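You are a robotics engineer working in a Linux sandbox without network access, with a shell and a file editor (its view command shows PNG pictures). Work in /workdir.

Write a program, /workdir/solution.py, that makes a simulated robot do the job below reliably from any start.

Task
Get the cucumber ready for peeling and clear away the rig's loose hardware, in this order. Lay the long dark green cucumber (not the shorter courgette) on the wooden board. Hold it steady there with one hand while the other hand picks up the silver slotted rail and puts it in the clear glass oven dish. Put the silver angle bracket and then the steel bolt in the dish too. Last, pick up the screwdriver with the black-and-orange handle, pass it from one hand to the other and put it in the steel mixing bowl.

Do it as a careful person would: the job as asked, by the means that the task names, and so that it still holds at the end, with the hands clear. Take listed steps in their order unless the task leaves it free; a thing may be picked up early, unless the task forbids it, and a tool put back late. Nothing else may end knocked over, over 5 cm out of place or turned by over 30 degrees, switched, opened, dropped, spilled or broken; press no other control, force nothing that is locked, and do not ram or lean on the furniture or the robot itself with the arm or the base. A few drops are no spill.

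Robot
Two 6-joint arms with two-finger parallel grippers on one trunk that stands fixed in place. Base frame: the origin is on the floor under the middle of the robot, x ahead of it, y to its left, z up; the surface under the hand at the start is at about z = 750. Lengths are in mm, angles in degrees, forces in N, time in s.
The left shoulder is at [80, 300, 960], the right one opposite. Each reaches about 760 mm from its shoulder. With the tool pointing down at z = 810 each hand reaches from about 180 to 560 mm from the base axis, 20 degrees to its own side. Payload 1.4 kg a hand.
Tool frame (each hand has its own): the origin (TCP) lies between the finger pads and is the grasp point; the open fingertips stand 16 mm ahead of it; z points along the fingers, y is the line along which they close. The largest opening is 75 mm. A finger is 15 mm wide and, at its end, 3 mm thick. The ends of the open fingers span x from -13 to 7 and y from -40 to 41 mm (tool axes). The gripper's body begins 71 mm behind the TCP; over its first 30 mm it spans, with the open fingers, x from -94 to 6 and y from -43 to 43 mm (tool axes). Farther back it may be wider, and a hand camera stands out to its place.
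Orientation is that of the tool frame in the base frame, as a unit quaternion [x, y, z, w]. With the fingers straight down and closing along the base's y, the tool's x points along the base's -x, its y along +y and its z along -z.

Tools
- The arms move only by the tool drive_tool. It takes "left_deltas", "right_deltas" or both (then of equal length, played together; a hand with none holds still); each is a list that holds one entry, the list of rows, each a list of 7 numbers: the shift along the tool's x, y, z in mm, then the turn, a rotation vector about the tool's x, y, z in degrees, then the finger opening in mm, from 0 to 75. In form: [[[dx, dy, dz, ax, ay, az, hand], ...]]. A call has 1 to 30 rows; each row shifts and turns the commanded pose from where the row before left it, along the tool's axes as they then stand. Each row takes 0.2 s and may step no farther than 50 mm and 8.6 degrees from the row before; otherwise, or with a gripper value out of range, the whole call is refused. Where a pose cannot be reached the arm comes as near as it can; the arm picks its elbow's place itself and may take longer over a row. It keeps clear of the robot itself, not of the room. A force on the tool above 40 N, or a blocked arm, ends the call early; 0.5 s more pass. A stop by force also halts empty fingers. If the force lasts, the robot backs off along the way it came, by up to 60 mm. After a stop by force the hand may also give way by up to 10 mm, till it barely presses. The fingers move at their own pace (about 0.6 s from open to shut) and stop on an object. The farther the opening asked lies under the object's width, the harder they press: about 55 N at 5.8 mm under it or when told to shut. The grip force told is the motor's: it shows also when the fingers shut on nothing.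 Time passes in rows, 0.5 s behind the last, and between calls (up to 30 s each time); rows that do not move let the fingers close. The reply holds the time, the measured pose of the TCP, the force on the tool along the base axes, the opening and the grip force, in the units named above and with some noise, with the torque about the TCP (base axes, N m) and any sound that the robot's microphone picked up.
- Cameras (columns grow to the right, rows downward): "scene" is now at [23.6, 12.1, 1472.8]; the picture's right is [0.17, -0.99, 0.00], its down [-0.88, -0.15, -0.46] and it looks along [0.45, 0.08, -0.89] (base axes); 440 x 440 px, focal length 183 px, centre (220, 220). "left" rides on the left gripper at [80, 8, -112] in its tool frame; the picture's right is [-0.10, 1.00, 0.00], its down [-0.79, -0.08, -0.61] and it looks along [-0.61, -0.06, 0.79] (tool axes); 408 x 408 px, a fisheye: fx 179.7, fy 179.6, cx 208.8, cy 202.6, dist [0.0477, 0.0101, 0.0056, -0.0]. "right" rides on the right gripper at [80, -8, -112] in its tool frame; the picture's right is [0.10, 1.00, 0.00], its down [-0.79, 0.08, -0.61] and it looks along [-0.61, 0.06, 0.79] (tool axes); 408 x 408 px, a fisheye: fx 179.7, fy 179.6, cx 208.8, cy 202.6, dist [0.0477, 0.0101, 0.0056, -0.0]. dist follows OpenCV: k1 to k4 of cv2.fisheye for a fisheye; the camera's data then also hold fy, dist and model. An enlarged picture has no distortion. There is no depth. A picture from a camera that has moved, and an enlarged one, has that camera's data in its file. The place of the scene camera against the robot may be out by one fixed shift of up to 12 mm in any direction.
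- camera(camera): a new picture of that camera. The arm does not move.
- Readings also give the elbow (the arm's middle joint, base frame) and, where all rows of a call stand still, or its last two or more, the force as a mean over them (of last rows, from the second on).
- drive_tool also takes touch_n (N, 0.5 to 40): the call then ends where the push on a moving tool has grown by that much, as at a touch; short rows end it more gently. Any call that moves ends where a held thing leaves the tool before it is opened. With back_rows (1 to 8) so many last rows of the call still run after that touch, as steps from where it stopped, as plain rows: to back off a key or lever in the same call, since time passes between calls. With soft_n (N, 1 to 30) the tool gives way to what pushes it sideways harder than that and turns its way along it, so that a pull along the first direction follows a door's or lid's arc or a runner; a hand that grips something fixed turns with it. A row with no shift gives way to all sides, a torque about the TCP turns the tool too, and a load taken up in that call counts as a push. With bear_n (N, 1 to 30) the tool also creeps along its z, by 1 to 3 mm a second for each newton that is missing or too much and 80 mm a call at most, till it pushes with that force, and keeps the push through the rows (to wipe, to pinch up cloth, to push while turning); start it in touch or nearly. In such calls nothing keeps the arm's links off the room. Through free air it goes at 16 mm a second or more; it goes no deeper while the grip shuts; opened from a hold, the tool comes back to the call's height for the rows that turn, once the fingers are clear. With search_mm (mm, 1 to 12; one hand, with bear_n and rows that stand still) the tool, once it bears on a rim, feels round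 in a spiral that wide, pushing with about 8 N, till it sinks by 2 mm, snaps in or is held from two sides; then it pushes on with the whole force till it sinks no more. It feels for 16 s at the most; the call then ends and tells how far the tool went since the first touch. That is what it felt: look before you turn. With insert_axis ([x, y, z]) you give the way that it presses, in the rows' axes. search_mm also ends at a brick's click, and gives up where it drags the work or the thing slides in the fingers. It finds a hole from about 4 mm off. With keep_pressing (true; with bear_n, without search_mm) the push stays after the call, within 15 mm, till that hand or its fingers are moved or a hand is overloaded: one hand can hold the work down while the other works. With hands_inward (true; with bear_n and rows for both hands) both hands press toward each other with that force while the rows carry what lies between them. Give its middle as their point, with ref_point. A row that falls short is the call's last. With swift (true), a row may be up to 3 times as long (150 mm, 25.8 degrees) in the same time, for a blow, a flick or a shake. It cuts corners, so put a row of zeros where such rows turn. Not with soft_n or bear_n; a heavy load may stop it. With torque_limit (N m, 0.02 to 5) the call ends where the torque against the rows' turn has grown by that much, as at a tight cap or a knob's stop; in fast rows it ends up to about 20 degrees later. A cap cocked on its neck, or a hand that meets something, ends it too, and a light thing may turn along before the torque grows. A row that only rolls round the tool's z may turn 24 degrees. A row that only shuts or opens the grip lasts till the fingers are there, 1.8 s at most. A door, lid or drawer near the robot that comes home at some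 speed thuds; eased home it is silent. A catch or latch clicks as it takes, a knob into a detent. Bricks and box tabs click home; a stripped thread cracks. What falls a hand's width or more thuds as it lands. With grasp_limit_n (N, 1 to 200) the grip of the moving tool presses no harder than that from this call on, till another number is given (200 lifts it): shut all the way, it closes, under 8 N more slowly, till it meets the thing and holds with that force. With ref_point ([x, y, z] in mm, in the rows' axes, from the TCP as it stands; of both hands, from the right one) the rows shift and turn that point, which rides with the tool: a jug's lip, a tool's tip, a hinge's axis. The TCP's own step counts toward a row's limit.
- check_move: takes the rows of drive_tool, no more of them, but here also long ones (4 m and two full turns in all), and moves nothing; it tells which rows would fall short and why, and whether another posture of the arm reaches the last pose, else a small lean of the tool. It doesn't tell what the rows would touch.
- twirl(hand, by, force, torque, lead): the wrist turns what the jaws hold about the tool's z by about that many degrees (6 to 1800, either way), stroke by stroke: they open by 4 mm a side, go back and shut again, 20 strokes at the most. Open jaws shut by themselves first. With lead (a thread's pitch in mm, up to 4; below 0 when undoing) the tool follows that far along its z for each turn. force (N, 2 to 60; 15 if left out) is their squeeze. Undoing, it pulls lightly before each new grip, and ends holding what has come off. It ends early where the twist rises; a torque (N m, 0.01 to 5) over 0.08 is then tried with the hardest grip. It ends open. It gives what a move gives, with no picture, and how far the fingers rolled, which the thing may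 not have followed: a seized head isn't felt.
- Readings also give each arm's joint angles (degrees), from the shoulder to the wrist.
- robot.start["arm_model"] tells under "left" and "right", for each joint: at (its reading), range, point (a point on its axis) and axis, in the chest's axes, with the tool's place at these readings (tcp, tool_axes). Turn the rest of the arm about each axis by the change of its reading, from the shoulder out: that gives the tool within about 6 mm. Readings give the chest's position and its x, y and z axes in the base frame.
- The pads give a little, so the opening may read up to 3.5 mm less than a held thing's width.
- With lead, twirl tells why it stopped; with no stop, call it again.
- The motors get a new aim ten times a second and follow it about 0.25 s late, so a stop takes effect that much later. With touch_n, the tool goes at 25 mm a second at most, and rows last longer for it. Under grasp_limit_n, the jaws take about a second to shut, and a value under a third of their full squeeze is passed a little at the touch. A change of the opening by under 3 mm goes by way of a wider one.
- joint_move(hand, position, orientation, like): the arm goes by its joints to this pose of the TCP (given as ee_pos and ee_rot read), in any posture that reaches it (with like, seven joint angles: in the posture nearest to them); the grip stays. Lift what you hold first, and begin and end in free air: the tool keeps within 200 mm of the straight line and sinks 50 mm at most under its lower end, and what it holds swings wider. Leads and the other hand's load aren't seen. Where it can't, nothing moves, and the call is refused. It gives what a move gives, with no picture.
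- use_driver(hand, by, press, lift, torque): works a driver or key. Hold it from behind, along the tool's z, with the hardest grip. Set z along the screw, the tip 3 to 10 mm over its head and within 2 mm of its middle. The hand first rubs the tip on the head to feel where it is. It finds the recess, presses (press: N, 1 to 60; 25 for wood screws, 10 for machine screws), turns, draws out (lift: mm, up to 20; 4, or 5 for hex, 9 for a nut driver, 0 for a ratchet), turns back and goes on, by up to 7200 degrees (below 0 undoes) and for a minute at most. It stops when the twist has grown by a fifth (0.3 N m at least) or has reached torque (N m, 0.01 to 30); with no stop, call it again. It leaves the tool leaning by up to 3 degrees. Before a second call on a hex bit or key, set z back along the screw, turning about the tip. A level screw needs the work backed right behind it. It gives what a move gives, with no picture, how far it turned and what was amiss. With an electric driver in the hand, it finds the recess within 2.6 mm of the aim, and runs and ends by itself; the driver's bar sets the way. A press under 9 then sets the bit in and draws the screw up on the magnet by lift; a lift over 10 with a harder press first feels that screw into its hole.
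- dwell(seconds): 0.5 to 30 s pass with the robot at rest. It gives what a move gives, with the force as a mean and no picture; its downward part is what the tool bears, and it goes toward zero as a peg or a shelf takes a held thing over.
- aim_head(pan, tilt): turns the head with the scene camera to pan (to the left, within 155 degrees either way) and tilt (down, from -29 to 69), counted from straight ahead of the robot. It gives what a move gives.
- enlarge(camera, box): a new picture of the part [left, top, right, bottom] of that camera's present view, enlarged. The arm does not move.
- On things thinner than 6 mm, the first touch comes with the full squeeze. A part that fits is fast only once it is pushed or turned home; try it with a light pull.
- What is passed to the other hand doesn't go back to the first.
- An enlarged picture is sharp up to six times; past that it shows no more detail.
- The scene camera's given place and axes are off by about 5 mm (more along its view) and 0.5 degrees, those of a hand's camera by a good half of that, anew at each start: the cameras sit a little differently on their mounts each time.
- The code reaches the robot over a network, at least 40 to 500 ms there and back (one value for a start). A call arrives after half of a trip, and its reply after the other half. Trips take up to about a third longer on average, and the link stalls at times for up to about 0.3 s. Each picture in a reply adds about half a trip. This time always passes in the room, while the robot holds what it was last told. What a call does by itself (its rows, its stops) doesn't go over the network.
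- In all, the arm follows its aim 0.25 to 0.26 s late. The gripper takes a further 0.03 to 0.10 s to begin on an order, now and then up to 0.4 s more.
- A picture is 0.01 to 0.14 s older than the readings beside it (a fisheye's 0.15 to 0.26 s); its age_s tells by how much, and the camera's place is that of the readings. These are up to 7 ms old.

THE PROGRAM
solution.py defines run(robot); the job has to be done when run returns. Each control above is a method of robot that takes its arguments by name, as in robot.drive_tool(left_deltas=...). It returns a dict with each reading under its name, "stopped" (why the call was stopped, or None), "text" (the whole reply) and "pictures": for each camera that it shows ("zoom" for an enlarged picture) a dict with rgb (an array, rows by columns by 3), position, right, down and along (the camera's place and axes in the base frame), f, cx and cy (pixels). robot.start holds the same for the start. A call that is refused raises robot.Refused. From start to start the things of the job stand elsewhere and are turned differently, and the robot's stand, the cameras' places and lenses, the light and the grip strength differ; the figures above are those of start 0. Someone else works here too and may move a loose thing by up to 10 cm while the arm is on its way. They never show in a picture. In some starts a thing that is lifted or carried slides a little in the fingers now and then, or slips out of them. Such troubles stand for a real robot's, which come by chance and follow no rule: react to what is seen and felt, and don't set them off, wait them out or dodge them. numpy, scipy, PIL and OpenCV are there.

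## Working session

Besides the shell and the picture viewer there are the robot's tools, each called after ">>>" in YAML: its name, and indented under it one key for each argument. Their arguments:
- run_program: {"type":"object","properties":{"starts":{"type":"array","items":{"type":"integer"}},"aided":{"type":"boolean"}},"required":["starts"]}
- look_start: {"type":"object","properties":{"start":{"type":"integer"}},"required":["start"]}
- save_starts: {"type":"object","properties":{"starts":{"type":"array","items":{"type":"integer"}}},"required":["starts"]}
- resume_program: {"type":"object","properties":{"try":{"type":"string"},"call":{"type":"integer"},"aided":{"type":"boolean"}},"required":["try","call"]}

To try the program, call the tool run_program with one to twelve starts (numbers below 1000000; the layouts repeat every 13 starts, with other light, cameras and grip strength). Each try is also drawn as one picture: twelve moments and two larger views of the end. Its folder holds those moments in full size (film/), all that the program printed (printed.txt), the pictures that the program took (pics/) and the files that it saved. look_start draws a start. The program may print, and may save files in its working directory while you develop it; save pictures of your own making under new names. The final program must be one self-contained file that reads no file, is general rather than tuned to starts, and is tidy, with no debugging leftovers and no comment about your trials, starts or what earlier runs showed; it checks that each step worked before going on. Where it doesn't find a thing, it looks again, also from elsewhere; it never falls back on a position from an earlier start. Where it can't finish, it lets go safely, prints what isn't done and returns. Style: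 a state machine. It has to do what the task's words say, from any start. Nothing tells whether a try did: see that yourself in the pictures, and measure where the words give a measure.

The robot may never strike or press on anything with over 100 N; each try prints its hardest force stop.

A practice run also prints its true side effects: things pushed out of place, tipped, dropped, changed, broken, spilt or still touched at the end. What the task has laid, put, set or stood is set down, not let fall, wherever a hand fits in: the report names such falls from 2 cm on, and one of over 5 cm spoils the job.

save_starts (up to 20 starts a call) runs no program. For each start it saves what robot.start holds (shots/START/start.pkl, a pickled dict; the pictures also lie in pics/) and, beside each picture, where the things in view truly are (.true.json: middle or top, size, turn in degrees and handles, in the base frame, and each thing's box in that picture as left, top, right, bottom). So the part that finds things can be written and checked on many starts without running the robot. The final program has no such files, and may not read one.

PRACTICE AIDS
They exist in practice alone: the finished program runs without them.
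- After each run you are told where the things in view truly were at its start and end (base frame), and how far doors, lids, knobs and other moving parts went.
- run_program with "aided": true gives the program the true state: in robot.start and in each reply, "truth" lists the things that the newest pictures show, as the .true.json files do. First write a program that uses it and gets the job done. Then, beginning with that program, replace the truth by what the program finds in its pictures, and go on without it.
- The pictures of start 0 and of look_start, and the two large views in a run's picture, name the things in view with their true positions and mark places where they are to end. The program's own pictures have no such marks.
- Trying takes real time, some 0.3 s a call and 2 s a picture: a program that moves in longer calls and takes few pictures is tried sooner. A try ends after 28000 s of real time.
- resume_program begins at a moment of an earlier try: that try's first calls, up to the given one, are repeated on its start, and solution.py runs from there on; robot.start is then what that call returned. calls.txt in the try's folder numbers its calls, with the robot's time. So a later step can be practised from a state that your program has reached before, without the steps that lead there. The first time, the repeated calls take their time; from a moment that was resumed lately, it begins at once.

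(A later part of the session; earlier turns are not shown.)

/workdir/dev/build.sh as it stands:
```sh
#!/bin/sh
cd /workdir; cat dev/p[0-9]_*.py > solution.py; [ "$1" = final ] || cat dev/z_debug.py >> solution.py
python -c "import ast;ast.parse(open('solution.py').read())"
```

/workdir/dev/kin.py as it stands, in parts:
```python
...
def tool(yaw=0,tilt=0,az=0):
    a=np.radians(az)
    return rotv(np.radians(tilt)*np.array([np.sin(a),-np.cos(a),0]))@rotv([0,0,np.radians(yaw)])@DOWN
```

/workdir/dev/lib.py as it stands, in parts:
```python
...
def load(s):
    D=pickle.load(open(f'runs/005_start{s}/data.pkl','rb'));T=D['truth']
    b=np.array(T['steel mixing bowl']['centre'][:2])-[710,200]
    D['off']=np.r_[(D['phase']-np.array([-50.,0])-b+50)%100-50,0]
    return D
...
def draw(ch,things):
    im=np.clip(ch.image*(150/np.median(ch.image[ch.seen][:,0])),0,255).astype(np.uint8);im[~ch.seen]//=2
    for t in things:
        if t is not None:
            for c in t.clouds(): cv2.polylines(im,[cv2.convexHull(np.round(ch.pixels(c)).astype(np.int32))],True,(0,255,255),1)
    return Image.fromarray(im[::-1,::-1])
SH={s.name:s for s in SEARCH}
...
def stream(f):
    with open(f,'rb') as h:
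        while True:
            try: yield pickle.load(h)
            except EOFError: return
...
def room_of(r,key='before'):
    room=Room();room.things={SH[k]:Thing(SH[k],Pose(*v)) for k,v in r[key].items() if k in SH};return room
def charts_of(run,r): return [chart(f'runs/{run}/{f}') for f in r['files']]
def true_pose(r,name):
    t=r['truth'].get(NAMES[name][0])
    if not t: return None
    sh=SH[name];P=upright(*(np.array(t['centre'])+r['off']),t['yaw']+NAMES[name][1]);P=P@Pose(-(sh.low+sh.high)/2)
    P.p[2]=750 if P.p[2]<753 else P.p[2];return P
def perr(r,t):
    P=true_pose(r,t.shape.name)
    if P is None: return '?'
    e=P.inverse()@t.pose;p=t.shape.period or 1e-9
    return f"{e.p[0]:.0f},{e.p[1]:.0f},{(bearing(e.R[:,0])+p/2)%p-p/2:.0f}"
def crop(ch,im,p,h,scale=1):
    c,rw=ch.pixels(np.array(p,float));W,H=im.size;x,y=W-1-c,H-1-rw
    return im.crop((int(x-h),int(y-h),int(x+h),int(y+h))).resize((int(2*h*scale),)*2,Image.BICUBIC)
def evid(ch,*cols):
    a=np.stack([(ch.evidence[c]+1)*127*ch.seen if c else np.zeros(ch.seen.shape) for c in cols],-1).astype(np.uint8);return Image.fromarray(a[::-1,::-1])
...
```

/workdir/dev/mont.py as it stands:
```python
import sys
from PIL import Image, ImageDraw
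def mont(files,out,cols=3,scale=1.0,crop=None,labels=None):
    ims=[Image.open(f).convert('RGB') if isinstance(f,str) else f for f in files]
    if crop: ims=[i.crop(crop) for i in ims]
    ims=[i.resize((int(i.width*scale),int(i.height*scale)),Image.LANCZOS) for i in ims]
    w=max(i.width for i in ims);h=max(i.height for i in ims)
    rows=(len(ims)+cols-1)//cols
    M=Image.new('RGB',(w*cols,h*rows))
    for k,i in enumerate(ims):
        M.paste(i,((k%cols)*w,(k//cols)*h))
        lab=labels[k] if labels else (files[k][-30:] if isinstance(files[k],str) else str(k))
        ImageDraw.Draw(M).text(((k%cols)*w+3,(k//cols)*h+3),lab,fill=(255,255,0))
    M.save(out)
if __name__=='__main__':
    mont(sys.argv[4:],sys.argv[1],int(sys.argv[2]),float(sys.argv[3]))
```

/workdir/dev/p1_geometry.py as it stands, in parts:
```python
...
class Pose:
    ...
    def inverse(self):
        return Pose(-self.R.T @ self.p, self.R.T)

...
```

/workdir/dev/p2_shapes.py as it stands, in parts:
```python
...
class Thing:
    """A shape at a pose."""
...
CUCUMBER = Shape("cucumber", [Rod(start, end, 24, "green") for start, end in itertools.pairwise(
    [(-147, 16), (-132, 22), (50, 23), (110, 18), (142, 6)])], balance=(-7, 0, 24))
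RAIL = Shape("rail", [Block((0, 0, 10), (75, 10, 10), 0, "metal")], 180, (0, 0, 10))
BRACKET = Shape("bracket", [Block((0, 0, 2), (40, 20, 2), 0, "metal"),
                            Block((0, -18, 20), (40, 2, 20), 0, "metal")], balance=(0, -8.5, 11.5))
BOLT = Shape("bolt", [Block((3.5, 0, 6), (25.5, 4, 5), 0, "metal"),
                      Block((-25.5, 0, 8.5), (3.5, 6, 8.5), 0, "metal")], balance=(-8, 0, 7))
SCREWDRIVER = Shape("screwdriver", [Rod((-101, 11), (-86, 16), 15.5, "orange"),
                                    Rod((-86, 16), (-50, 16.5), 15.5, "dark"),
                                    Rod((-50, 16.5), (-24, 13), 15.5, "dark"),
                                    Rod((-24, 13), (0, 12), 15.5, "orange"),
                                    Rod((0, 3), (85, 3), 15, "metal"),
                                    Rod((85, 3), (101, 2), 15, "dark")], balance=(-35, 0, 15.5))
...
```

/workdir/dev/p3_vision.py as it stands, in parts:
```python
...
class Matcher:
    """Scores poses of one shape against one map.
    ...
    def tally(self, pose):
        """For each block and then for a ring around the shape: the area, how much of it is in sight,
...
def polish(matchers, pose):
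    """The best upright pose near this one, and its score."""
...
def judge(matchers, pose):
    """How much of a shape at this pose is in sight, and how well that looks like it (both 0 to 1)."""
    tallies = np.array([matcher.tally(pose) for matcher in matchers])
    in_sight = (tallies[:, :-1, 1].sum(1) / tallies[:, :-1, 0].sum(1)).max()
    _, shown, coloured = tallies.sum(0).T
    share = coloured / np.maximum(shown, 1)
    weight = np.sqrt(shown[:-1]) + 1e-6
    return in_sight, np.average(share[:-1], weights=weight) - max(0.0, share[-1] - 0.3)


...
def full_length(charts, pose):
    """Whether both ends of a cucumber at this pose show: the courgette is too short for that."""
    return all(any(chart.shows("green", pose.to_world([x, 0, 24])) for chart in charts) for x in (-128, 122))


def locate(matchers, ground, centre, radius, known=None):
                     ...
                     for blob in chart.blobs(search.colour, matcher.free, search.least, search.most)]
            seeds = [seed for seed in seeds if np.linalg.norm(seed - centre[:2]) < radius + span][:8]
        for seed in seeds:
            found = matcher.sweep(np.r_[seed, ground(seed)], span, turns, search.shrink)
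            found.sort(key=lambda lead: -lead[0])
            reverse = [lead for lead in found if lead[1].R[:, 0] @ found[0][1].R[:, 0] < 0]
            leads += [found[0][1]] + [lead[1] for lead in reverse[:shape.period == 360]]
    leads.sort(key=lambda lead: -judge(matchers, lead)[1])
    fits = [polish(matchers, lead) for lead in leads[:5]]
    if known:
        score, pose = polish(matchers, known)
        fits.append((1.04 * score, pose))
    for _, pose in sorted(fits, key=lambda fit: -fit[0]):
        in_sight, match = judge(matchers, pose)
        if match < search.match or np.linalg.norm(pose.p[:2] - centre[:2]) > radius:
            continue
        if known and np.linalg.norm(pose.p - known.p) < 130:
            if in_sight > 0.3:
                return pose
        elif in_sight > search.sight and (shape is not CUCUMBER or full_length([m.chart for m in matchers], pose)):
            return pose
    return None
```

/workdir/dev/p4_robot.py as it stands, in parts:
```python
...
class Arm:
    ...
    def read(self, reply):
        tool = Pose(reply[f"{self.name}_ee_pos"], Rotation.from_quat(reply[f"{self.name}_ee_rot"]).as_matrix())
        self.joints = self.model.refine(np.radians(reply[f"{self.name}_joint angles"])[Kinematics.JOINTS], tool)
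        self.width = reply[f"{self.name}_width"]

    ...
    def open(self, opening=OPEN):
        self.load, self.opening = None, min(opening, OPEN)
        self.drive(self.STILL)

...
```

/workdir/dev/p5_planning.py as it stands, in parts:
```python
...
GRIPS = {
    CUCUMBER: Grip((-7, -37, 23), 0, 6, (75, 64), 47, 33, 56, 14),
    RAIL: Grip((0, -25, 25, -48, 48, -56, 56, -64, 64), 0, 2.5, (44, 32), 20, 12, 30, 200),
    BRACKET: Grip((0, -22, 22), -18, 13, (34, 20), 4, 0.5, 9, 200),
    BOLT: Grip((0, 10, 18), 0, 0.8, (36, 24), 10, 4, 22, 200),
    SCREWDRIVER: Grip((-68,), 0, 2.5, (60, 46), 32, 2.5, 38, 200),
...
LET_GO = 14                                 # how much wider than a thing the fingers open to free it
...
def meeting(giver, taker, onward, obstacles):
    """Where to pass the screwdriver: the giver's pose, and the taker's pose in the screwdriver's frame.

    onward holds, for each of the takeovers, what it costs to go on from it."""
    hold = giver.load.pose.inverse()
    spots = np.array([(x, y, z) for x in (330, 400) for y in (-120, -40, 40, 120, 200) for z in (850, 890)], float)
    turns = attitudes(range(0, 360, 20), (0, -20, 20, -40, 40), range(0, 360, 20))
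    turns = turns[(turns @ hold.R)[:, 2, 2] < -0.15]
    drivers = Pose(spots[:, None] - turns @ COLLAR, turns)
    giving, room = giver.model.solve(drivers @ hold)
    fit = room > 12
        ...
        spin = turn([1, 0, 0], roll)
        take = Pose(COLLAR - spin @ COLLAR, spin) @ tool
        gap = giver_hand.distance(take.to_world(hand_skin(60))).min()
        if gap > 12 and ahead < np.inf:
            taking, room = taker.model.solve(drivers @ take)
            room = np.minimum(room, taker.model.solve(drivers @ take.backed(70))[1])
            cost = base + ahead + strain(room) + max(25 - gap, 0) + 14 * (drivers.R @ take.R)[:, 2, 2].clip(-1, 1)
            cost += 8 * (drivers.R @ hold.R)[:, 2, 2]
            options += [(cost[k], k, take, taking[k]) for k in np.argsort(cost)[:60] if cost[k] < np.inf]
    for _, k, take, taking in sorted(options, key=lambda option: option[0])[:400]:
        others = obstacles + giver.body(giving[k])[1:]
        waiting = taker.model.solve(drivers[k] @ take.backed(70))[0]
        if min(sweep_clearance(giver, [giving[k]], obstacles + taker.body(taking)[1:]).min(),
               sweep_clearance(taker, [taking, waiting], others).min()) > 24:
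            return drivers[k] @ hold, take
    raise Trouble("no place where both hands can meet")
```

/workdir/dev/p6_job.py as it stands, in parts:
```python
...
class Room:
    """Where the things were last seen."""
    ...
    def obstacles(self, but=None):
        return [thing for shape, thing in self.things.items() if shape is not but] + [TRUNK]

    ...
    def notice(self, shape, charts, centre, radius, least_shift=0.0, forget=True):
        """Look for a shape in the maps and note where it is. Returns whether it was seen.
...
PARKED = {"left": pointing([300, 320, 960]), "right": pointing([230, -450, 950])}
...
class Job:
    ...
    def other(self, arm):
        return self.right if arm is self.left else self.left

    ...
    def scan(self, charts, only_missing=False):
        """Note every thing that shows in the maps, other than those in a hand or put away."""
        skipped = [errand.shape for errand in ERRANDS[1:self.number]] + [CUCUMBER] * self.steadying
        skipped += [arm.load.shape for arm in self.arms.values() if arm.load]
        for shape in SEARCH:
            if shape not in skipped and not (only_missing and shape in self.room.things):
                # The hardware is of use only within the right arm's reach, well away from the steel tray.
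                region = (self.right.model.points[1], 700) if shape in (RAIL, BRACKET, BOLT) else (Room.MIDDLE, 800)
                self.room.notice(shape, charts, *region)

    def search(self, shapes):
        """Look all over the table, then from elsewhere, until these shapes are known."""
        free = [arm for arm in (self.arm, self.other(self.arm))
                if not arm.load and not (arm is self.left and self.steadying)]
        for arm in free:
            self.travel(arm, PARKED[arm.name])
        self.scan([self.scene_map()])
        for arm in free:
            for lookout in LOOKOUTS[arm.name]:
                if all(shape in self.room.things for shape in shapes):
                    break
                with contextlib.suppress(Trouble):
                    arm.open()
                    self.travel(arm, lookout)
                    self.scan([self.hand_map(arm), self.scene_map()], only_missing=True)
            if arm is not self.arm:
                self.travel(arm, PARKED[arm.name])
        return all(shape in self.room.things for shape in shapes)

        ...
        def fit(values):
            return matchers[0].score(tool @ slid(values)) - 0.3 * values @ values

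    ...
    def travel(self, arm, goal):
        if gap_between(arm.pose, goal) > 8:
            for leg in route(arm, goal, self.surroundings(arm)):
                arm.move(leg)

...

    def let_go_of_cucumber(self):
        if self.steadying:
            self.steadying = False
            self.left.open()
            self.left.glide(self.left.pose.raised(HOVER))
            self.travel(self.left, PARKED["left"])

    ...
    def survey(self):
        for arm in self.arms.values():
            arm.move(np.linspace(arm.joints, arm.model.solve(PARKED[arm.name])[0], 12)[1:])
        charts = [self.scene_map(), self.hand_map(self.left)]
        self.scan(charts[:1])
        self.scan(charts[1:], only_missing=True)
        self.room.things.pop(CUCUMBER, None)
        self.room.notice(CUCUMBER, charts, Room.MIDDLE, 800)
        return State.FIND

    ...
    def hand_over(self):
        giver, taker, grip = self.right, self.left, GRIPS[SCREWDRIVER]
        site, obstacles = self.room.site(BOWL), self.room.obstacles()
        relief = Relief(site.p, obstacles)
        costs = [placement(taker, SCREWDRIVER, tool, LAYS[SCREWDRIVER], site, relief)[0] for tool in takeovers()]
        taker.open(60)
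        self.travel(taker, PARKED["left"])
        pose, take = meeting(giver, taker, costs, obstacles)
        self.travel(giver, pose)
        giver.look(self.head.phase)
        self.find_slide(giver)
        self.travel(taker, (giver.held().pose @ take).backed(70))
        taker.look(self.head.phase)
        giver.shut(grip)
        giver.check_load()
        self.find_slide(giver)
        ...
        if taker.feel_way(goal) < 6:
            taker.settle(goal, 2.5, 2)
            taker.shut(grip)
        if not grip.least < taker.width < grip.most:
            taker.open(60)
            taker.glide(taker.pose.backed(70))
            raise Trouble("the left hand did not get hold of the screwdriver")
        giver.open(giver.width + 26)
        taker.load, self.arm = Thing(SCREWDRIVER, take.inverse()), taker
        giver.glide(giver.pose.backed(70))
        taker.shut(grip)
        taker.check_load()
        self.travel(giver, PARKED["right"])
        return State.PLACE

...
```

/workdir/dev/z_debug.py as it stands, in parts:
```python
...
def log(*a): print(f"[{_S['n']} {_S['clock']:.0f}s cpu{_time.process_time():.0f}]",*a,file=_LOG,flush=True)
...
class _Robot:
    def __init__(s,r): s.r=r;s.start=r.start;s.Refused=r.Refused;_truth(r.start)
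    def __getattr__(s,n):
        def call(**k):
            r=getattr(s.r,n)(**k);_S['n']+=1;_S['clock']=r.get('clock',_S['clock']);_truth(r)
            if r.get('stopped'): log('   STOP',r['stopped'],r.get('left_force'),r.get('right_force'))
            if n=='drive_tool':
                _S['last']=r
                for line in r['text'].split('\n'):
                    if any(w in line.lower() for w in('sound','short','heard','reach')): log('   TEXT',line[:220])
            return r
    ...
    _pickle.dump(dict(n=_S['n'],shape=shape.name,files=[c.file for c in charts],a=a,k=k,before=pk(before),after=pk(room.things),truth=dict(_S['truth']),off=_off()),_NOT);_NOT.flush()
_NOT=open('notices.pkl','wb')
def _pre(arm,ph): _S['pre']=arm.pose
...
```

View /workdir/view/a.png

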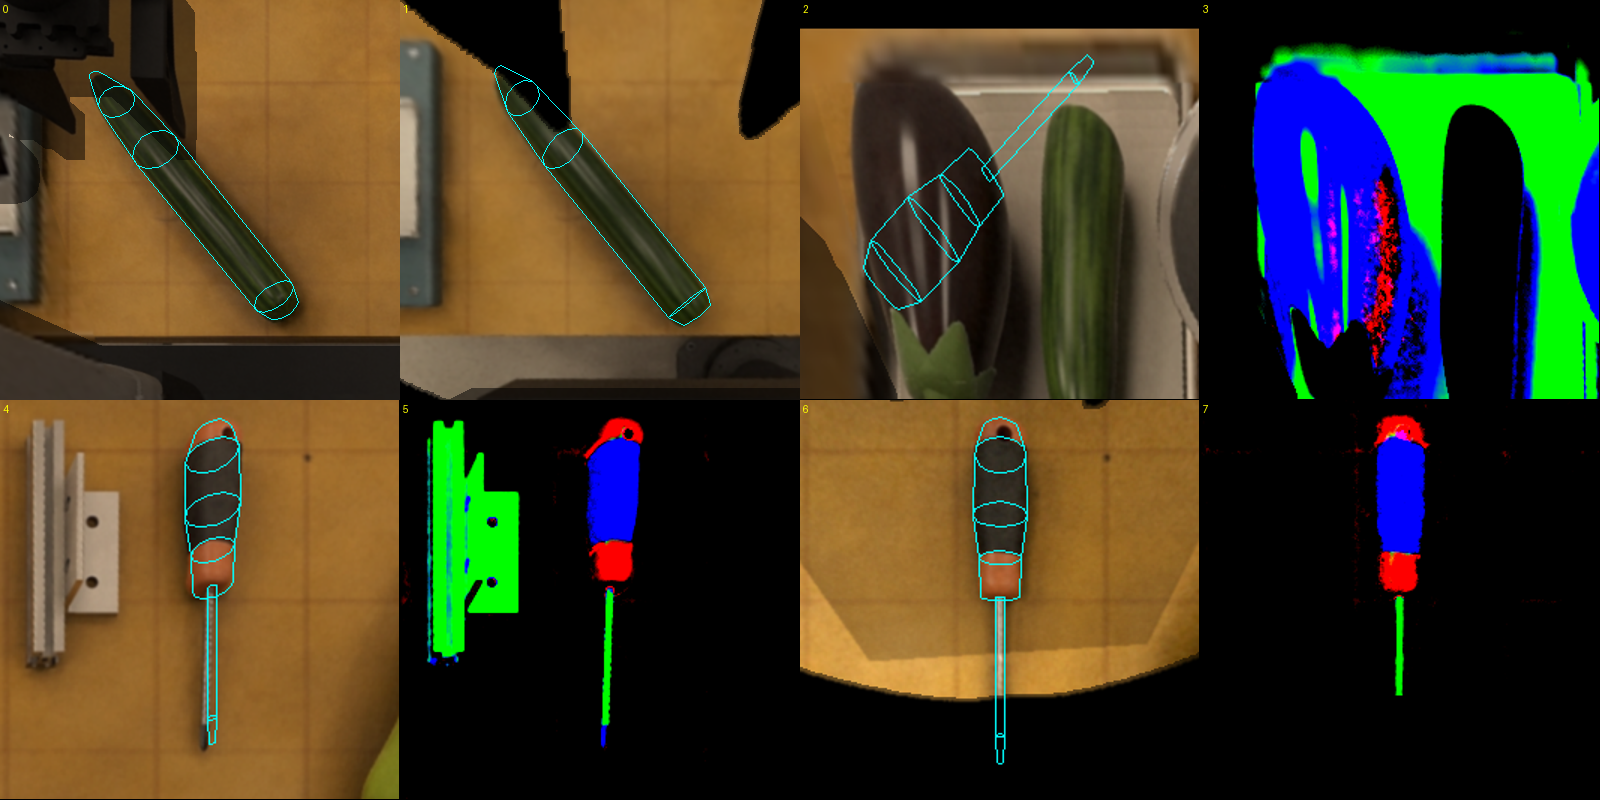

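```bash
cd /workdir && cat > dev/ed.py <<'E'
def sub(f,a,b,n=1):
    f=f if '/' in f else 'dev/'+[x for x in __import__('os').listdir('dev') if x.startswith(f+'_')][0]
    s=open(f).read(); assert s.count(a)>=1,(f,a); assert n==0 or s.count(a)==1,('many',f,a); open(f,'w').write(s.replace(a,b))
def cut(f,a,b,new):
    f=f if '/' in f else 'dev/'+[x for x in __import__('os').listdir('dev') if x.startswith(f+'_')][0]
    s=open(f).read(); i=s.index(a); j=s.index(b,i+1) if b else len(s); open(f,'w').write(s[:i]+new+s[j:])
E
python - <<'E'
exec(open('dev/ed.py').read())
sub('p3',"""    return in_sight, np.average(share[:-1], weights=weight) - max(0.0, share[-1] - 0.3)""",
"""    match = np.exp(np.average(np.log(np.maximum(share[:-1], 0.1)), weights=weight))
    return in_sight, match - max(0.0, share[-1] - 0.3)""")
cut('p3',"    fits = [polish(matchers, lead) for lead in leads[:5]]",None,'''    fits = [polish(matchers, lead) for lead in leads[:5]]
    if known:
        score, pose = polish(matchers, known)
        fits.append((1.03 * score, pose))

    def nearby(pose):
        return known is not None and np.linalg.norm(pose.p - known.p) < 130

    def merit(fit):
        return nearby(fit[1]), fit[0] / sum(matcher.tally(fit[1])[:-1, 0].sum() for matcher in matchers)

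    for _, pose in sorted(fits, key=merit, reverse=True):
        in_sight, match = judge(matchers, pose)
        if match < search.match or np.linalg.norm(pose.p[:2] - centre[:2]) > radius:
            continue
        if nearby(pose):
            if in_sight > 0.3:
                return pose
        elif in_sight > search.sight and (shape is not CUCUMBER or full_length([m.chart for m in matchers], pose)):
            return pose
    return None
''')
sub('p5','''"""Where to pass the screwdriver: the giver's pose, and the taker's pose in the screwdriver's frame.
''','''"""Where to pass the screwdriver: the giver's pose, the taker's pose in the screwdriver's frame,
    and the takeover that this is, but for a roll about the shaft.
''')
sub('p5',"options += [(cost[k], k, take, taking[k]) for k in np.argsort(cost)[:60] if cost[k] < np.inf]","options += [(cost[k], k, take, tool, taking[k]) for k in np.argsort(cost)[:60] if cost[k] < np.inf]")
sub('p5',"for _, k, take, taking in","for _, k, take, tool, taking in")
sub('p5',"return drivers[k] @ hold, take","return drivers[k] @ hold, take, tool")
sub('p6',"pose, take = meeting","pose, take, tool = meeting")
sub('p6',"Thing(SCREWDRIVER, take.inverse())","Thing(SCREWDRIVER, tool.inverse())")
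sub('p6',"""                # The hardware is of use only within the right arm's reach, well away from the steel tray.
                region = (self.right.model.points[1], 700) if shape in (RAIL, BRACKET, BOLT) else (Room.MIDDLE, 800)
                self.room.notice(shape, charts, *region)
""","""                # The hardware is of use only within reach of the hand that is to take it.
                arm = self.arm if shape is self.errand.shape else self.right
                small = shape in GRIPS and shape is not CUCUMBER
                self.room.notice(shape, charts, *((arm.model.points[1], 720) if small else (Room.MIDDLE, 800)))
""")
sub('p6',"""            with contextlib.suppress(Trouble):
                if arm.opening == 0:
                    arm.open(arm.width + LET_GO)
                self.travel(arm, PARKED[arm.name])
        for errand""","""            with contextlib.suppress(Trouble):
                self.withdraw(arm)
        for errand""")
sub('p6',"""        for arm in self.arms.values():
            if not arm.load and not (arm is self.left and self.steadying):
                if arm.opening == 0:
                    arm.open(arm.width + LET_GO)
                self.travel(arm, PARKED[arm.name])
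""","""        for arm in self.arms.values():
            self.withdraw(arm)
""")
sub('p6',"""    def let_go_of_cucumber(self):""",'''    def is_free(self, arm):
        return not arm.load and not (arm is self.left and self.steadying)

    def withdraw(self, arm):
        """Take a hand that holds nothing out of the way."""
        if self.is_free(arm):
            if arm.opening == 0:
                arm.open(arm.width + LET_GO)
            self.travel(arm, PARKED[arm.name])

    def let_go_of_cucumber(self):''')
sub('p6',"""        free = [arm for arm in (self.arm, self.other(self.arm))
                if not arm.load and not (arm is self.left and self.steadying)]
        for arm in free:
            self.travel(arm, PARKED[arm.name])
""","""        free = [arm for arm in (self.arm, self.other(self.arm)) if self.is_free(arm)]
        for arm in free:
            self.withdraw(arm)
""")
sub('z',"""                _S['last']=r
""","""                _S['last']=r
                _pickle.dump(dict(k=k,r={a:b for a,b in r.items() if a not in('truth','pictures','text')},load={a.name:a.load.shape.name for a in _S['job'].arms.values() if a.load}),_DRV);_DRV.flush()
""")
sub('z',"_NOT=open('notices.pkl','wb')","_NOT=open('notices.pkl','wb');_DRV=open('drives.pkl','wb')")
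sub('z',"s.Refused=r.Refused;","s.Refused=r.Refused;_pickle.dump({a:b for a,b in r.start.items() if a not in('truth','pictures','text')},_DRV);")
E
dev/build.sh
```

```text
(no output)
```

>>> run_program:
  starts: [0,1,2,3]
  aided: true

```text
start 0: the program ran to its end; ended at 425 s after 265 calls; force stops 0; side effects: none; picture: runs/009_start0/film.png
truly, at the start (base frame, mm): cucumber middle [330.0, 365.0, 774.0], turned 39.0 degrees; board top [470.0, 20.0, 772.0], turned 180.0 degrees; slotted rail middle [481.0, -222.0, 760.0], turned 90.0 degrees; oven dish middle [680.0, -266.0, 780.0], turned 96.0 degrees; angle bracket middle [480.0, -253.0, 770.0], turned 90.0 degrees; bolt middle [341.0, -147.0, 759.0], turned -145.0 degrees; cross screwdriver middle [450.0, -330.0, 765.0], turned -180.0 degrees; steel mixing bowl middle [710.0, 200.0, 800.0], turned 90.0 degrees; bottle gourd middle [382.0, -502.0, 794.0], turned 151.0 degrees; wooden board middle [470.0, 20.0, 761.0], turned 180.0 degrees; sizing gauge middle [350.0, 630.0, 868.0], turned 90.0 degrees; gauge plunger middle [350.0, 630.0, 1057.0], slid to -0.0 (shut 0.0, open 123.0); produce tray middle [740.0, 435.0, 759.0], turned -179.0 degrees; courgette middle [750.0, 395.0, 776.0], turned 178.0 degrees; aubergine middle [740.0, 475.0, 794.0], turned -177.0 degrees
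truly, at the end (base frame, mm): cucumber middle [471.0, 19.0, 796.0], turned 0.0 degrees; board top [470.0, 20.0, 772.0], turned 180.0 degrees; slotted rail middle [719.0, -256.0, 766.0], turned 27.0 degrees; oven dish middle [680.0, -266.0, 780.0], turned 96.0 degrees; angle bracket middle [661.0, -275.0, 776.0], turned 110.0 degrees; cross screwdriver middle [709.0, 162.0, 813.0], turned -98.0 degrees; steel mixing bowl middle [710.0, 200.0, 800.0], turned 90.0 degrees; bottle gourd middle [382.0, -502.0, 794.0], turned 151.0 degrees; gauge plunger middle [350.0, 630.0, 1057.0], slid to -0.0 (shut 0.0, open 123.0); sizing gauge middle [350.0, 630.0, 868.0], turned 90.0 degrees; wooden board middle [470.0, 20.0, 761.0], turned 180.0 degrees
truly, parts that move: gauge plunger slides from 0 (shut) to 123 (open) mm: -0 at the start, -0 to -0 on the way, -0 at the end
The job is done.

start 1: the program ran to its end; ended at 469 s after 309 calls; force stops 0; side effects: none; picture: runs/009_start1/film.png
truly, at the start (base frame, mm): cucumber middle [264.0, 309.0, 774.0], turned 98.0 degrees; board top [420.0, 20.0, 772.0], turned 180.0 degrees; slotted rail middle [353.0, -141.0, 760.0], turned 86.0 degrees; oven dish middle [630.0, -250.0, 780.0], turned 90.0 degrees; angle bracket middle [307.0, -214.0, 770.0], turned -3.0 degrees; bolt middle [497.0, -152.0, 759.0], turned 4.0 degrees; cross screwdriver middle [326.0, -327.0, 765.0], turned -171.0 degrees; steel mixing bowl middle [660.0, 200.0, 800.0], turned 90.0 degrees; bottle gourd middle [332.0, -502.0, 794.0], turned 151.0 degrees; wooden board middle [420.0, 20.0, 761.0], turned 180.0 degrees; courgette middle [700.0, 395.0, 776.0], turned 178.0 degrees; produce tray middle [690.0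, 435.0, 759.0], turned -179.0 degrees; sizing gauge middle [300.0, 630.0, 868.0], turned 90.0 degrees; aubergine middle [690.0, 475.0, 794.0], turned -177.0 degrees; gauge plunger middle [300.0, 630.0, 1057.0], slid to -0.0 (shut 0.0, open 123.0)
truly, at the end (base frame, mm): cucumber middle [422.0, 18.0, 796.0], turned -1.0 degrees; board top [420.0, 20.0, 772.0], turned 180.0 degrees; slotted rail middle [627.0, -261.0, 766.0], turned 0.0 degrees; oven dish middle [630.0, -250.0, 780.0], turned 90.0 degrees; angle bracket middle [579.0, -251.0, 776.0], turned 0.0 degrees; bolt middle [678.0, -284.0, 765.0], turned -58.0 degrees; cross screwdriver middle [437.0, 271.0, 758.0], turned 112.0 degrees; steel mixing bowl middle [660.0, 200.0, 800.0], turned 90.0 degrees; bottle gourd middle [332.0, -502.0, 794.0], turned 151.0 degrees; gauge plunger middle [300.0, 630.0, 1057.0], slid to -0.0 (shut 0.0, open 123.0); sizing gauge middle [300.0, 630.0, 868.0], turned 90.0 degrees; wooden board middle [420.0, 20.0, 761.0], turned 180.0 degrees
truly, parts that move: gauge plunger slides from 0 (shut) to 123 (open) mm: -0 at the start, -0 to -0 on the way, -0 at the end
Setback: no clear way for the left arm.
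Setback: no clear way for the left arm.
Setback: no clear way for the left arm.
Setback: no clear way for the left arm.
Setback: no clear way for the left arm.
Setback: no clear way for the left arm.
Setback: no clear way for the left arm.
Setback: no clear way for the left arm.
Setback: no clear way for the left arm.
Not done: pass the screwdriver from hand to hand and put it in the bowl.

start 2: the program ran to its end; ended at 425 s after 267 calls; force stops 0; side effects: none; picture: runs/009_start2/film.png
truly, at the start (base frame, mm): cucumber middle [274.0, 394.0, 774.0], turned 123.0 degrees; board top [470.0, 70.0, 772.0], turned 180.0 degrees; slotted rail middle [481.0, -172.0, 760.0], turned 90.0 degrees; oven dish middle [679.0, -318.0, 780.0], turned -96.0 degrees; angle bracket middle [430.0, -107.0, 770.0], turned -45.0 degrees; bolt middle [532.0, -105.0, 759.0], turned 134.0 degrees; cross screwdriver middle [381.0, -275.0, 765.0], turned -5.0 degrees; steel mixing bowl middle [710.0, 250.0, 800.0], turned 90.0 degrees; bottle gourd middle [382.0, -452.0, 794.0], turned 151.0 degrees; wooden board middle [470.0, 70.0, 761.0], turned 180.0 degrees; sizing gauge middle [350.0, 680.0, 868.0], turned 90.0 degrees; courgette middle [750.0, 445.0, 776.0], turned 178.0 degrees; produce tray middle [740.0, 485.0, 759.0], turned -179.0 degrees; gauge plunger middle [350.0, 680.0, 1057.0], slid to -0.0 (shut 0.0, open 123.0); aubergine middle [740.0, 525.0, 794.0], turned -177.0 degrees
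truly, at the end (base frame, mm): cucumber middle [474.0, 68.0, 796.0], turned -180.0 degrees; board top [470.0, 70.0, 772.0], turned 180.0 degrees; slotted rail middle [687.0, -337.0, 766.0], turned 150.0 degrees; oven dish middle [679.0, -318.0, 780.0], turned -96.0 degrees; angle bracket middle [662.0, -266.0, 776.0], turned -52.0 degrees; bolt middle [715.0, -380.0, 763.0], turned -109.0 degrees; cross screwdriver middle [380.0, -251.0, 765.0], turned 0.0 degrees; steel mixing bowl middle [710.0, 250.0, 800.0], turned 90.0 degrees; bottle gourd middle [382.0, -452.0, 794.0], turned 151.0 degrees; wooden board middle [470.0, 70.0, 761.0], turned 180.0 degrees; gauge plunger middle [350.0, 680.0, 1057.0], slid to -0.0 (shut 0.0, open 123.0); sizing gauge middle [350.0, 680.0, 868.0], turned 90.0 degrees
truly, parts that move: gauge plunger slides from 0 (shut) to 123 (open) mm: -0 at the start, -0 to -0 on the way, -0 at the end
Setback: the screwdriver is not where it was.
Setback: the screwdriver is not where it was.
Setback: no place where both hands can meet.
Setback: no place where both hands can meet.
Setback: no place where both hands can meet.
Setback: no place where both hands can meet.
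Setback: no place where both hands can meet.
Setback: no place where both hands can meet.
Setback: no place where both hands can meet.
Not done: pass the screwdriver from hand to hand and put it in the bowl.

start 3: the program ran to its end; ended at 503 s after 456 calls; force stops 0; side effects: none; picture: runs/009_start3/film.png
truly, at the start (base frame, mm): cucumber middle [361.0, 343.0, 774.0], turned -34.0 degrees; board top [379.0, 68.0, 772.0], turned -13.0 degrees; slotted rail middle [481.0, -222.0, 760.0], turned 90.0 degrees; oven dish middle [706.0, -195.0, 780.0], turned 92.0 degrees; angle bracket middle [523.0, -269.0, 770.0], turned 85.0 degrees; bolt middle [422.0, -170.0, 759.0], turned -51.0 degrees; cross screwdriver middle [340.0, -312.0, 765.0], turned 163.0 degrees; steel mixing bowl middle [710.0, 200.0, 800.0], turned 90.0 degrees; bottle gourd middle [382.0, -502.0, 794.0], turned 151.0 degrees; wooden board middle [379.0, 68.0, 761.0], turned -13.0 degrees; sizing gauge middle [350.0, 630.0, 868.0], turned 90.0 degrees; gauge plunger middle [350.0, 630.0, 1057.0], slid to -0.0 (shut 0.0, open 123.0); produce tray middle [740.0, 435.0, 759.0], turned -179.0 degrees; courgette middle [750.0, 395.0, 776.0], turned 178.0 degrees; aubergine middle [740.0, 475.0, 794.0], turned -177.0 degrees
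truly, at the end (base frame, mm): cucumber middle [374.0, 69.0, 796.0], turned -12.0 degrees; board top [379.0, 68.0, 772.0], turned -12.0 degrees; slotted rail middle [741.0, -205.0, 766.0], turned 172.0 degrees; oven dish middle [706.0, -195.0, 780.0], turned 92.0 degrees; angle bracket middle [683.0, -166.0, 776.0], turned 94.0 degrees; bolt middle [672.0, -204.0, 765.0], turned 1.0 degrees; cross screwdriver middle [340.0, -312.0, 765.0], turned 163.0 degrees; steel mixing bowl middle [710.0, 200.0, 800.0], turned 90.0 degrees; bottle gourd middle [382.0, -502.0, 794.0], turned 151.0 degrees; gauge plunger middle [350.0, 630.0, 1057.0], slid to -0.0 (shut 0.0, open 123.0); wooden board middle [379.0, 68.0, 761.0], turned -12.0 degrees; sizing gauge middle [350.0, 630.0, 868.0], turned 90.0 degrees
truly, parts that move: gauge plunger slides from 0 (shut) to 123 (open) mm: -0 at the start, -0 to -0 on the way, -0 at the end
Setback: the bolt does not show where it should lie.
Setback: the right hand cannot get at the bolt.
Setback: the right hand cannot get at the bolt.
Setback: the right hand cannot get at the bolt.
Setback: the right hand cannot get at the bolt.
Setback: the right hand cannot get at the bolt.
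Setback: the fingers do not get around the bolt.
Setback: the right hand cannot get at the bolt.
Setback: the right hand cannot get at the bolt.
Not done: put the bolt in the dish.
Not done: pass the screwdriver from hand to hand and put it in the bowl.
```

```bash
cd /workdir && n=$(grep -m1 HAND_OVER runs/009_start1/log.txt | cut -d' ' -f1 | tr -d '['); dev/L 009_start1 $n $((n+30)) | head -24; echo; n=$(grep -m1 "PICK screw" runs/009_start2/log.txt | cut -d' ' -f1 | tr -d '['); dev/L 009_start2 $n 300 "glide\|travel.*960\|travel.*950\|notice dish\|notice cuc" | head -36; echo;  n=$(grep -m1 "PLACE bolt" runs/009_start3/log.txt | cut -d' ' -f1 | tr -d '['); dev/L 009_start3 $n 330 "glide\|travel.*960\|travel.*950\|notice dish\|notice cuc\|notice screw" | head -30
```

```text
[281] right grip 0 -> 32.2 58.1
[281] == HAND_OVER screwdriver
[282] left grip 60 -> 60.0 0.0
[282] left travel [300 320 960] lean0 yaw-0 err [-3.7 -1.2 1 ] q [-4 8 102 76 88 -11]
[284] right travel [388 -122 851] lean60 yaw-0 err [-0.4 -3.4 -3.2] q [5 38 106 30 32 9]
[285] right look [-0.2 -1.6 -0.8] [-0.1 0 -0 ] held err [-0 -0 -2] yaw 1 tilt 47/59
[286] slide [-2.4 0 0.7 0 -4 0 ] err [-2 -0 -3] yaw -2 tilt 47/59
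[288] left travel [297 -74 883] lean59 yaw21 err [1 0.1 0.6] q [48 17 136 -28 82 56]
[289] left look [0 0 0] [0 0 0] 
[290] right grip 0 -> 31.3 58.0
[291] slide [0.5 0 1.5 0 0 0 ] err [-1 0 -4] yaw -3 tilt 47/59
[292] left glide [308 -90 869] err [-0.3 -0.5 1.6] 0.4 F [-1.6, 2.7, 2.1]
[297] left feel [330 -122 845] left 0.0 err [-0.6 1 -0.7]
[298] left grip 0 -> 24.4 58.2
[299] right grip 57 -> 57.3 0.0
[300] right glide [386 -186 884] err [0.8 -0.6 2.9] 1.1 F [0.1, 1.3, -2.2]
[301] left grip 0 -> 24.2 57.6
[302] right travel [230 -450 950] lean0 yaw-0 err [-1.1 1.3 -0.4] q [-32 -0 112 71 90 -33]
[302] == PLACE screwdriver
[302] !! TROUBLE no clear way for the left arm
[302] == RECOVER screwdriver
[302] right travel [230 -450 950] lean0 yaw-0 err [-1.1 1.3 -0.4] q [-32 -0 112 71 90 -33]
[302] == PLACE screwdriver
[302] !! TROUBLE no clear way for the left arm

[198] notice bolt True [721 -376 756] 82 v1.00 m0.93 err [4 -6 2] yaw -168 tilt 60/0
[198] notice rail True [686 -336 756] 60 v0.54 m0.97 err [0 -0 0] yaw 0 tilt 0/0
[198] == FIND screwdriver
[198] == PICK screwdriver
[201] right travel [310 -266 838] lean0 yaw-6 err [1.2 0.1 0.2] q [6 15 121 44 89 8]
[202] right grip 75 -> 75.0 0.0
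[203] right look [1.8 2.6 1.7] [-0 0 -0.3] 
[204] notice screwdriver NONE
[204] !! TROUBLE the screwdriver is not where it was
[204] == RECOVER screwdriver
[206] == FIND screwdriver
[213] notice gauge False [348 685 750] 1 v0.23 m0.94 err [-1 4 90] yaw 1 tilt 0/0
[213] notice screwdriver True [379 -274 750] -5 v1.00 m0.57 err [-1 0 0] yaw 0 tilt 0/0
[213] == PICK screwdriver
[215] right travel [311 -268 838] lean0 yaw-5 err [0 0.2 0.5] q [6 16 121 44 89 7]
[216] right grip 75 -> 75.0 0.0
[217] right look [0.2 0.7 0.2] [-0 -0.1 -0.1] 
[218] notice screwdriver NONE
[218] !! TROUBLE the screwdriver is not where it was
[218] == RECOVER screwdriver
[220] == FIND screwdriver
[227] notice gauge False [348 685 750] 1 v0.23 m0.94 err [-1 4 90] yaw 1 tilt 0/0
[227] notice screwdriver True [379 -274 750] -5 v1.00 m0.57 err [-1 0 0] yaw 0 tilt 0/0
[227] == PICK screwdriver
[229] right travel [311 -268 838] lean0 yaw-5 err [-0.2 -0.3 -0.6] q [5 15 122 44 89 7]
[230] right grip 75 -> 75.0 0.1
[231] right look [0.1 0.1 -0.2] [-0 -0.1 -0 ] 
[232] notice screwdriver True [383 -273 750] -6 v0.99 m0.53 err [3 1 0] yaw -1 tilt 0/0
[233] right grip 60 -> 60.0 0.1
[238] right feel [315 -266 806] left 0.0 err [0.3 -0.3 0.2]
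[242] right feel [315 -266 768] left 0.0 err [-1.2 0.2 0.1]
[243] right look [0.4 -0 0.2] [0 -0 -0] 
[244] descend True [315 -266 768] lean0 yaw-6 at [-68 -0 18] err [3 1 0] yaw -1 tilt 0/0
[245] right grip 0 -> 32.5 55.2
[245] == HAND_OVER screwdriver
[246] left grip 60 -> 59.8 0.1

[167] right grip 0 -> 8.3 57.9
[167] == PLACE bolt
[170] right travel [666 -208 858] lean39 yaw2 err [-2.3 -0.4 -3.3] q [9 58 52 30 92 7]
[171] right look [0 0 0] [0 0 0] held err [4 -2 -1] yaw 1 tilt 14/14
[172] set_down [666 -208 782] lean39 yaw2 low 756.0
[180] right feel [666 -208 794] left 0.0 err [-0.5 -0.5 -0.3]
[182] right grip 22 -> 22.2 0.1
[185] right grip 75 -> 75.0 0.0
[185] == CHECK bolt
[186] right look [-2.2 0.9 -1 ] [-0 0.2 0.2] 
[187] notice bolt False [673 -208 756] 2 v0.40 m0.59 err [4 -1 -0] yaw 1 tilt 0/0
[187] notice rail False [738 -207 756] 82 v0.18 m0.71 err [1 -0 0] yaw -0 tilt 0/0
[187] notice bracket True [682 -169 756] -175 v0.48 m0.94 err [-2 0 0] yaw 1 tilt 0/0
[195] notice gauge False [346 637 750] 0 v0.28 m0.93 err [-1 10 90] yaw 0 tilt 0/0
[195] notice bolt NONE
[196] right grip 75 -> 75.0 0.1
[197] right travel [340 -260 920] lean0 yaw-0 err [1.2 0.7 1.1] q [6 12 104 61 87 8]
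[198] right look [1.4 -0.7 0.8] [-0 -0.2 -0.1] 
[205] notice bolt NONE
[206] right grip 75 -> 75.0 0.1
[207] right travel [560 -250 930] lean25 yaw-0 err [-0.5 -0.8 0.5] q [5 39 65 50 90 7]
[208] right look [-2.2 1.6 0.6] [0.1 0 0.2] 
[215] notice bolt True [142 -634 750] 108 v1.00 m0.60 err [-238 636 -6] yaw 108 tilt 0/0
[215] !! TROUBLE the bolt does not show where it should lie
[215] == RECOVER bolt
[216] == FIND bolt
[223] notice gauge False [346 637 750] 0 v0.28 m0.93 err [-1 10 90] yaw 0 tilt 0/0
[223] notice bolt NONE
[224] right grip 75 -> 75.0 0.0
[225] right travel [340 -260 920] lean0 yaw-0 err [0.8 1.8 0.4] q [6 13 104 61 87 8]
```

```bash
cd /workdir && cat > dev/S.py <<'E'
# S.py run:n:shape[:half] ... -> view/a.png with map + evidence for those notices
import sys
from lib import *
ims=[];labs=[]
for a in sys.argv[1:]:
    run,n,name,*h=a.split(':');sh=SH[name];h=int(h[0]) if h else int(sh.reach+45)
    r=[r for r in stream(f'runs/{run}/notices.pkl') if r['n']==int(n) and r['shape']==name][0];P=true_pose(r,name)
    room=room_of(r);after=room_of(r,'after')
    for ch in charts_of(run,r):
        m=Matcher(ch,sh,room.obstacles(sh));Q=polish([m],P)[1];print(a,'true',np.round(judge([m],P),2),'polished',np.round(judge([m],Q),2),perr(r,Thing(sh,Q)),(m.tally(Q)[:,2]/(m.tally(Q)[:,1]+1)*100).round())
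        s=ch.seen;ims.append(crop(ch,draw(ch,[Thing(sh,Q)]),P.p,h,150/h));ch.seen=m.free;ims.append(crop(ch,evid(ch,'orange','metal','dark'),P.p,h,150/h));ch.seen=s;labs+=[a,'']
mont(ims,'view/a.png',min(len(ims),6 if len(ims)>8 else 4),labels=labs)
E
python dev/S.py 009_start2:204:screwdriver 009_start2:213:screwdriver 009_start3:187:bolt:90 009_start3:195:bolt:90 009_start3:208:bolt:90 009_start2:198:bolt:90 2>&1 | tail -8
```

```text
009_start2:213:screwdriver true [1.  0.6] polished [1.  0.6] -2,0,1 [39. 76. 79. 75. 58.  7.  0.]
009_start3:187:bolt:90 true [0.4 0.7] polished [0.3 0.9] -3,-1,1 [86.  0.  0.]
009_start3:195:bolt:90 true [0.6 0.7] polished [0.5 0.9] -3,2,2 [95.  0.  0.]
Traceback (most recent call last):
  File "/workdir/dev/S.py", line 7, in <module>
    r=[r for r in stream(f'runs/{run}/notices.pkl') if r['n']==int(n) and r['shape']==name][0];P=true_pose(r,name)
      ~~~~~~~~~~~~~~~~~~~~~~~~~~~~~~~~~~~~~~~~~~~~~~~~~~~~~~~~~~~~~~~~~~~~~~~~~~~~~~~~~~~~~^^^
IndexError: list index out of range
```

View /workdir/view/a.png

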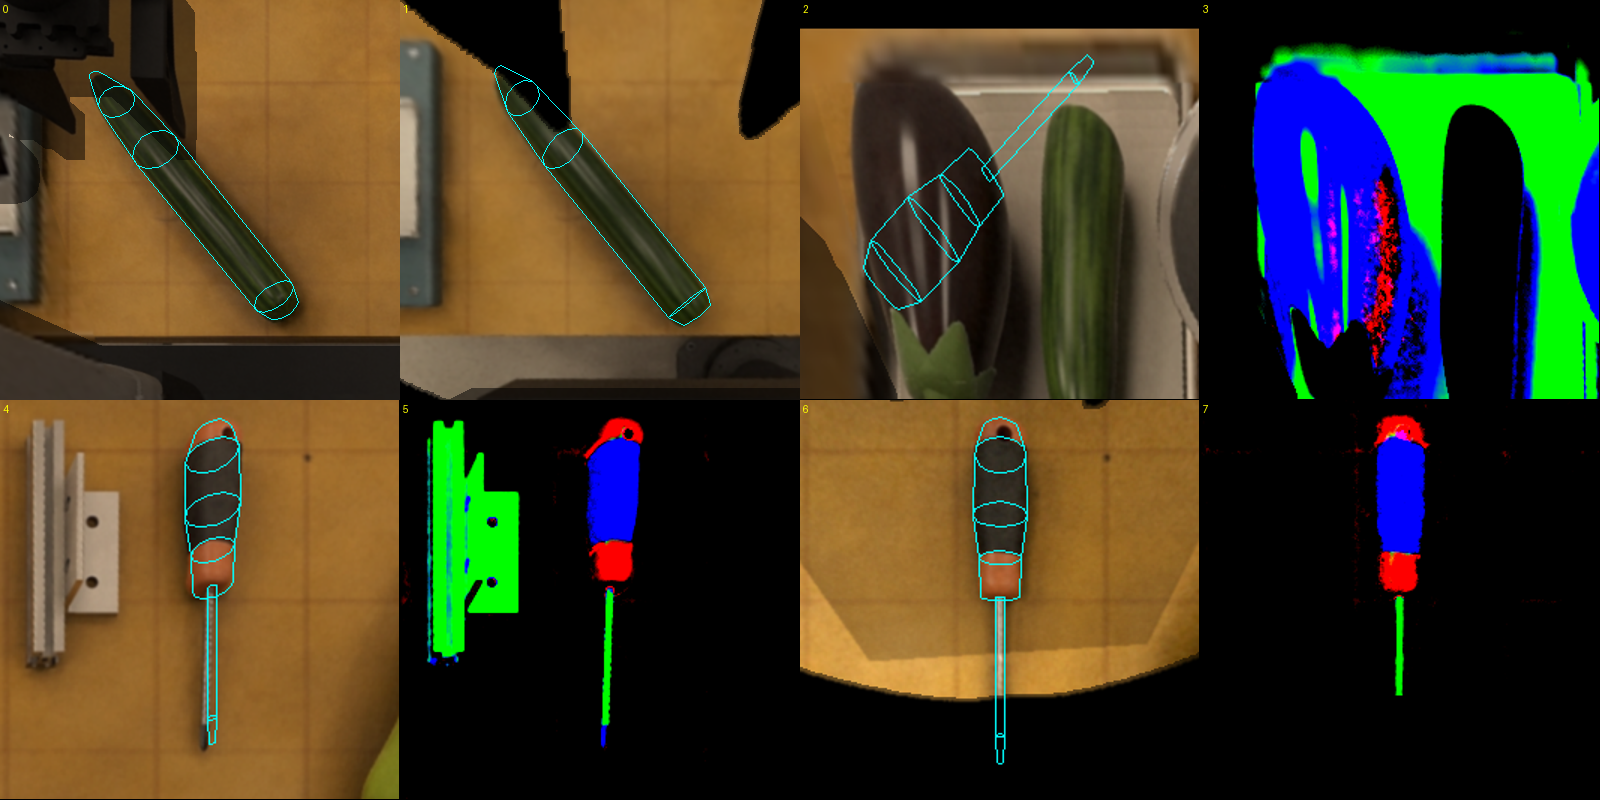

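```bash
cd /workdir && python dev/S.py 009_start2:204:screwdriver 009_start2:213:screwdriver 009_start3:187:bolt:90 009_start3:195:bolt:90 009_start3:215:bolt:90 009_start2:198:bolt:90 2>&1 | tail -8
```

```text
009_start2:204:screwdriver true [1.  0.5] polished [1.  0.5] -5,0,1 [ 0. 59. 83. 79. 51.  0.  0.]
009_start2:213:screwdriver true [1.  0.6] polished [1.  0.6] -2,0,1 [39. 76. 79. 75. 58.  7.  0.]
009_start3:187:bolt:90 true [0.4 0.7] polished [0.3 0.9] -3,-1,1 [86.  0.  0.]
009_start3:195:bolt:90 true [0.6 0.7] polished [0.5 0.9] -3,2,2 [95.  0.  0.]
009_start3:215:bolt:90 true [0.5 0.9] polished [0.5 1. ] -2,0,-2 [98.  0.  0.]
009_start3:215:bolt:90 true [0.6 0.7] polished [0.5 1. ] -3,2,2 [96.  0.  0.]
009_start2:198:bolt:90 true [0.9 0.7] polished [0.9 0.9] -1,8,18 [93. 91. 12.]
```

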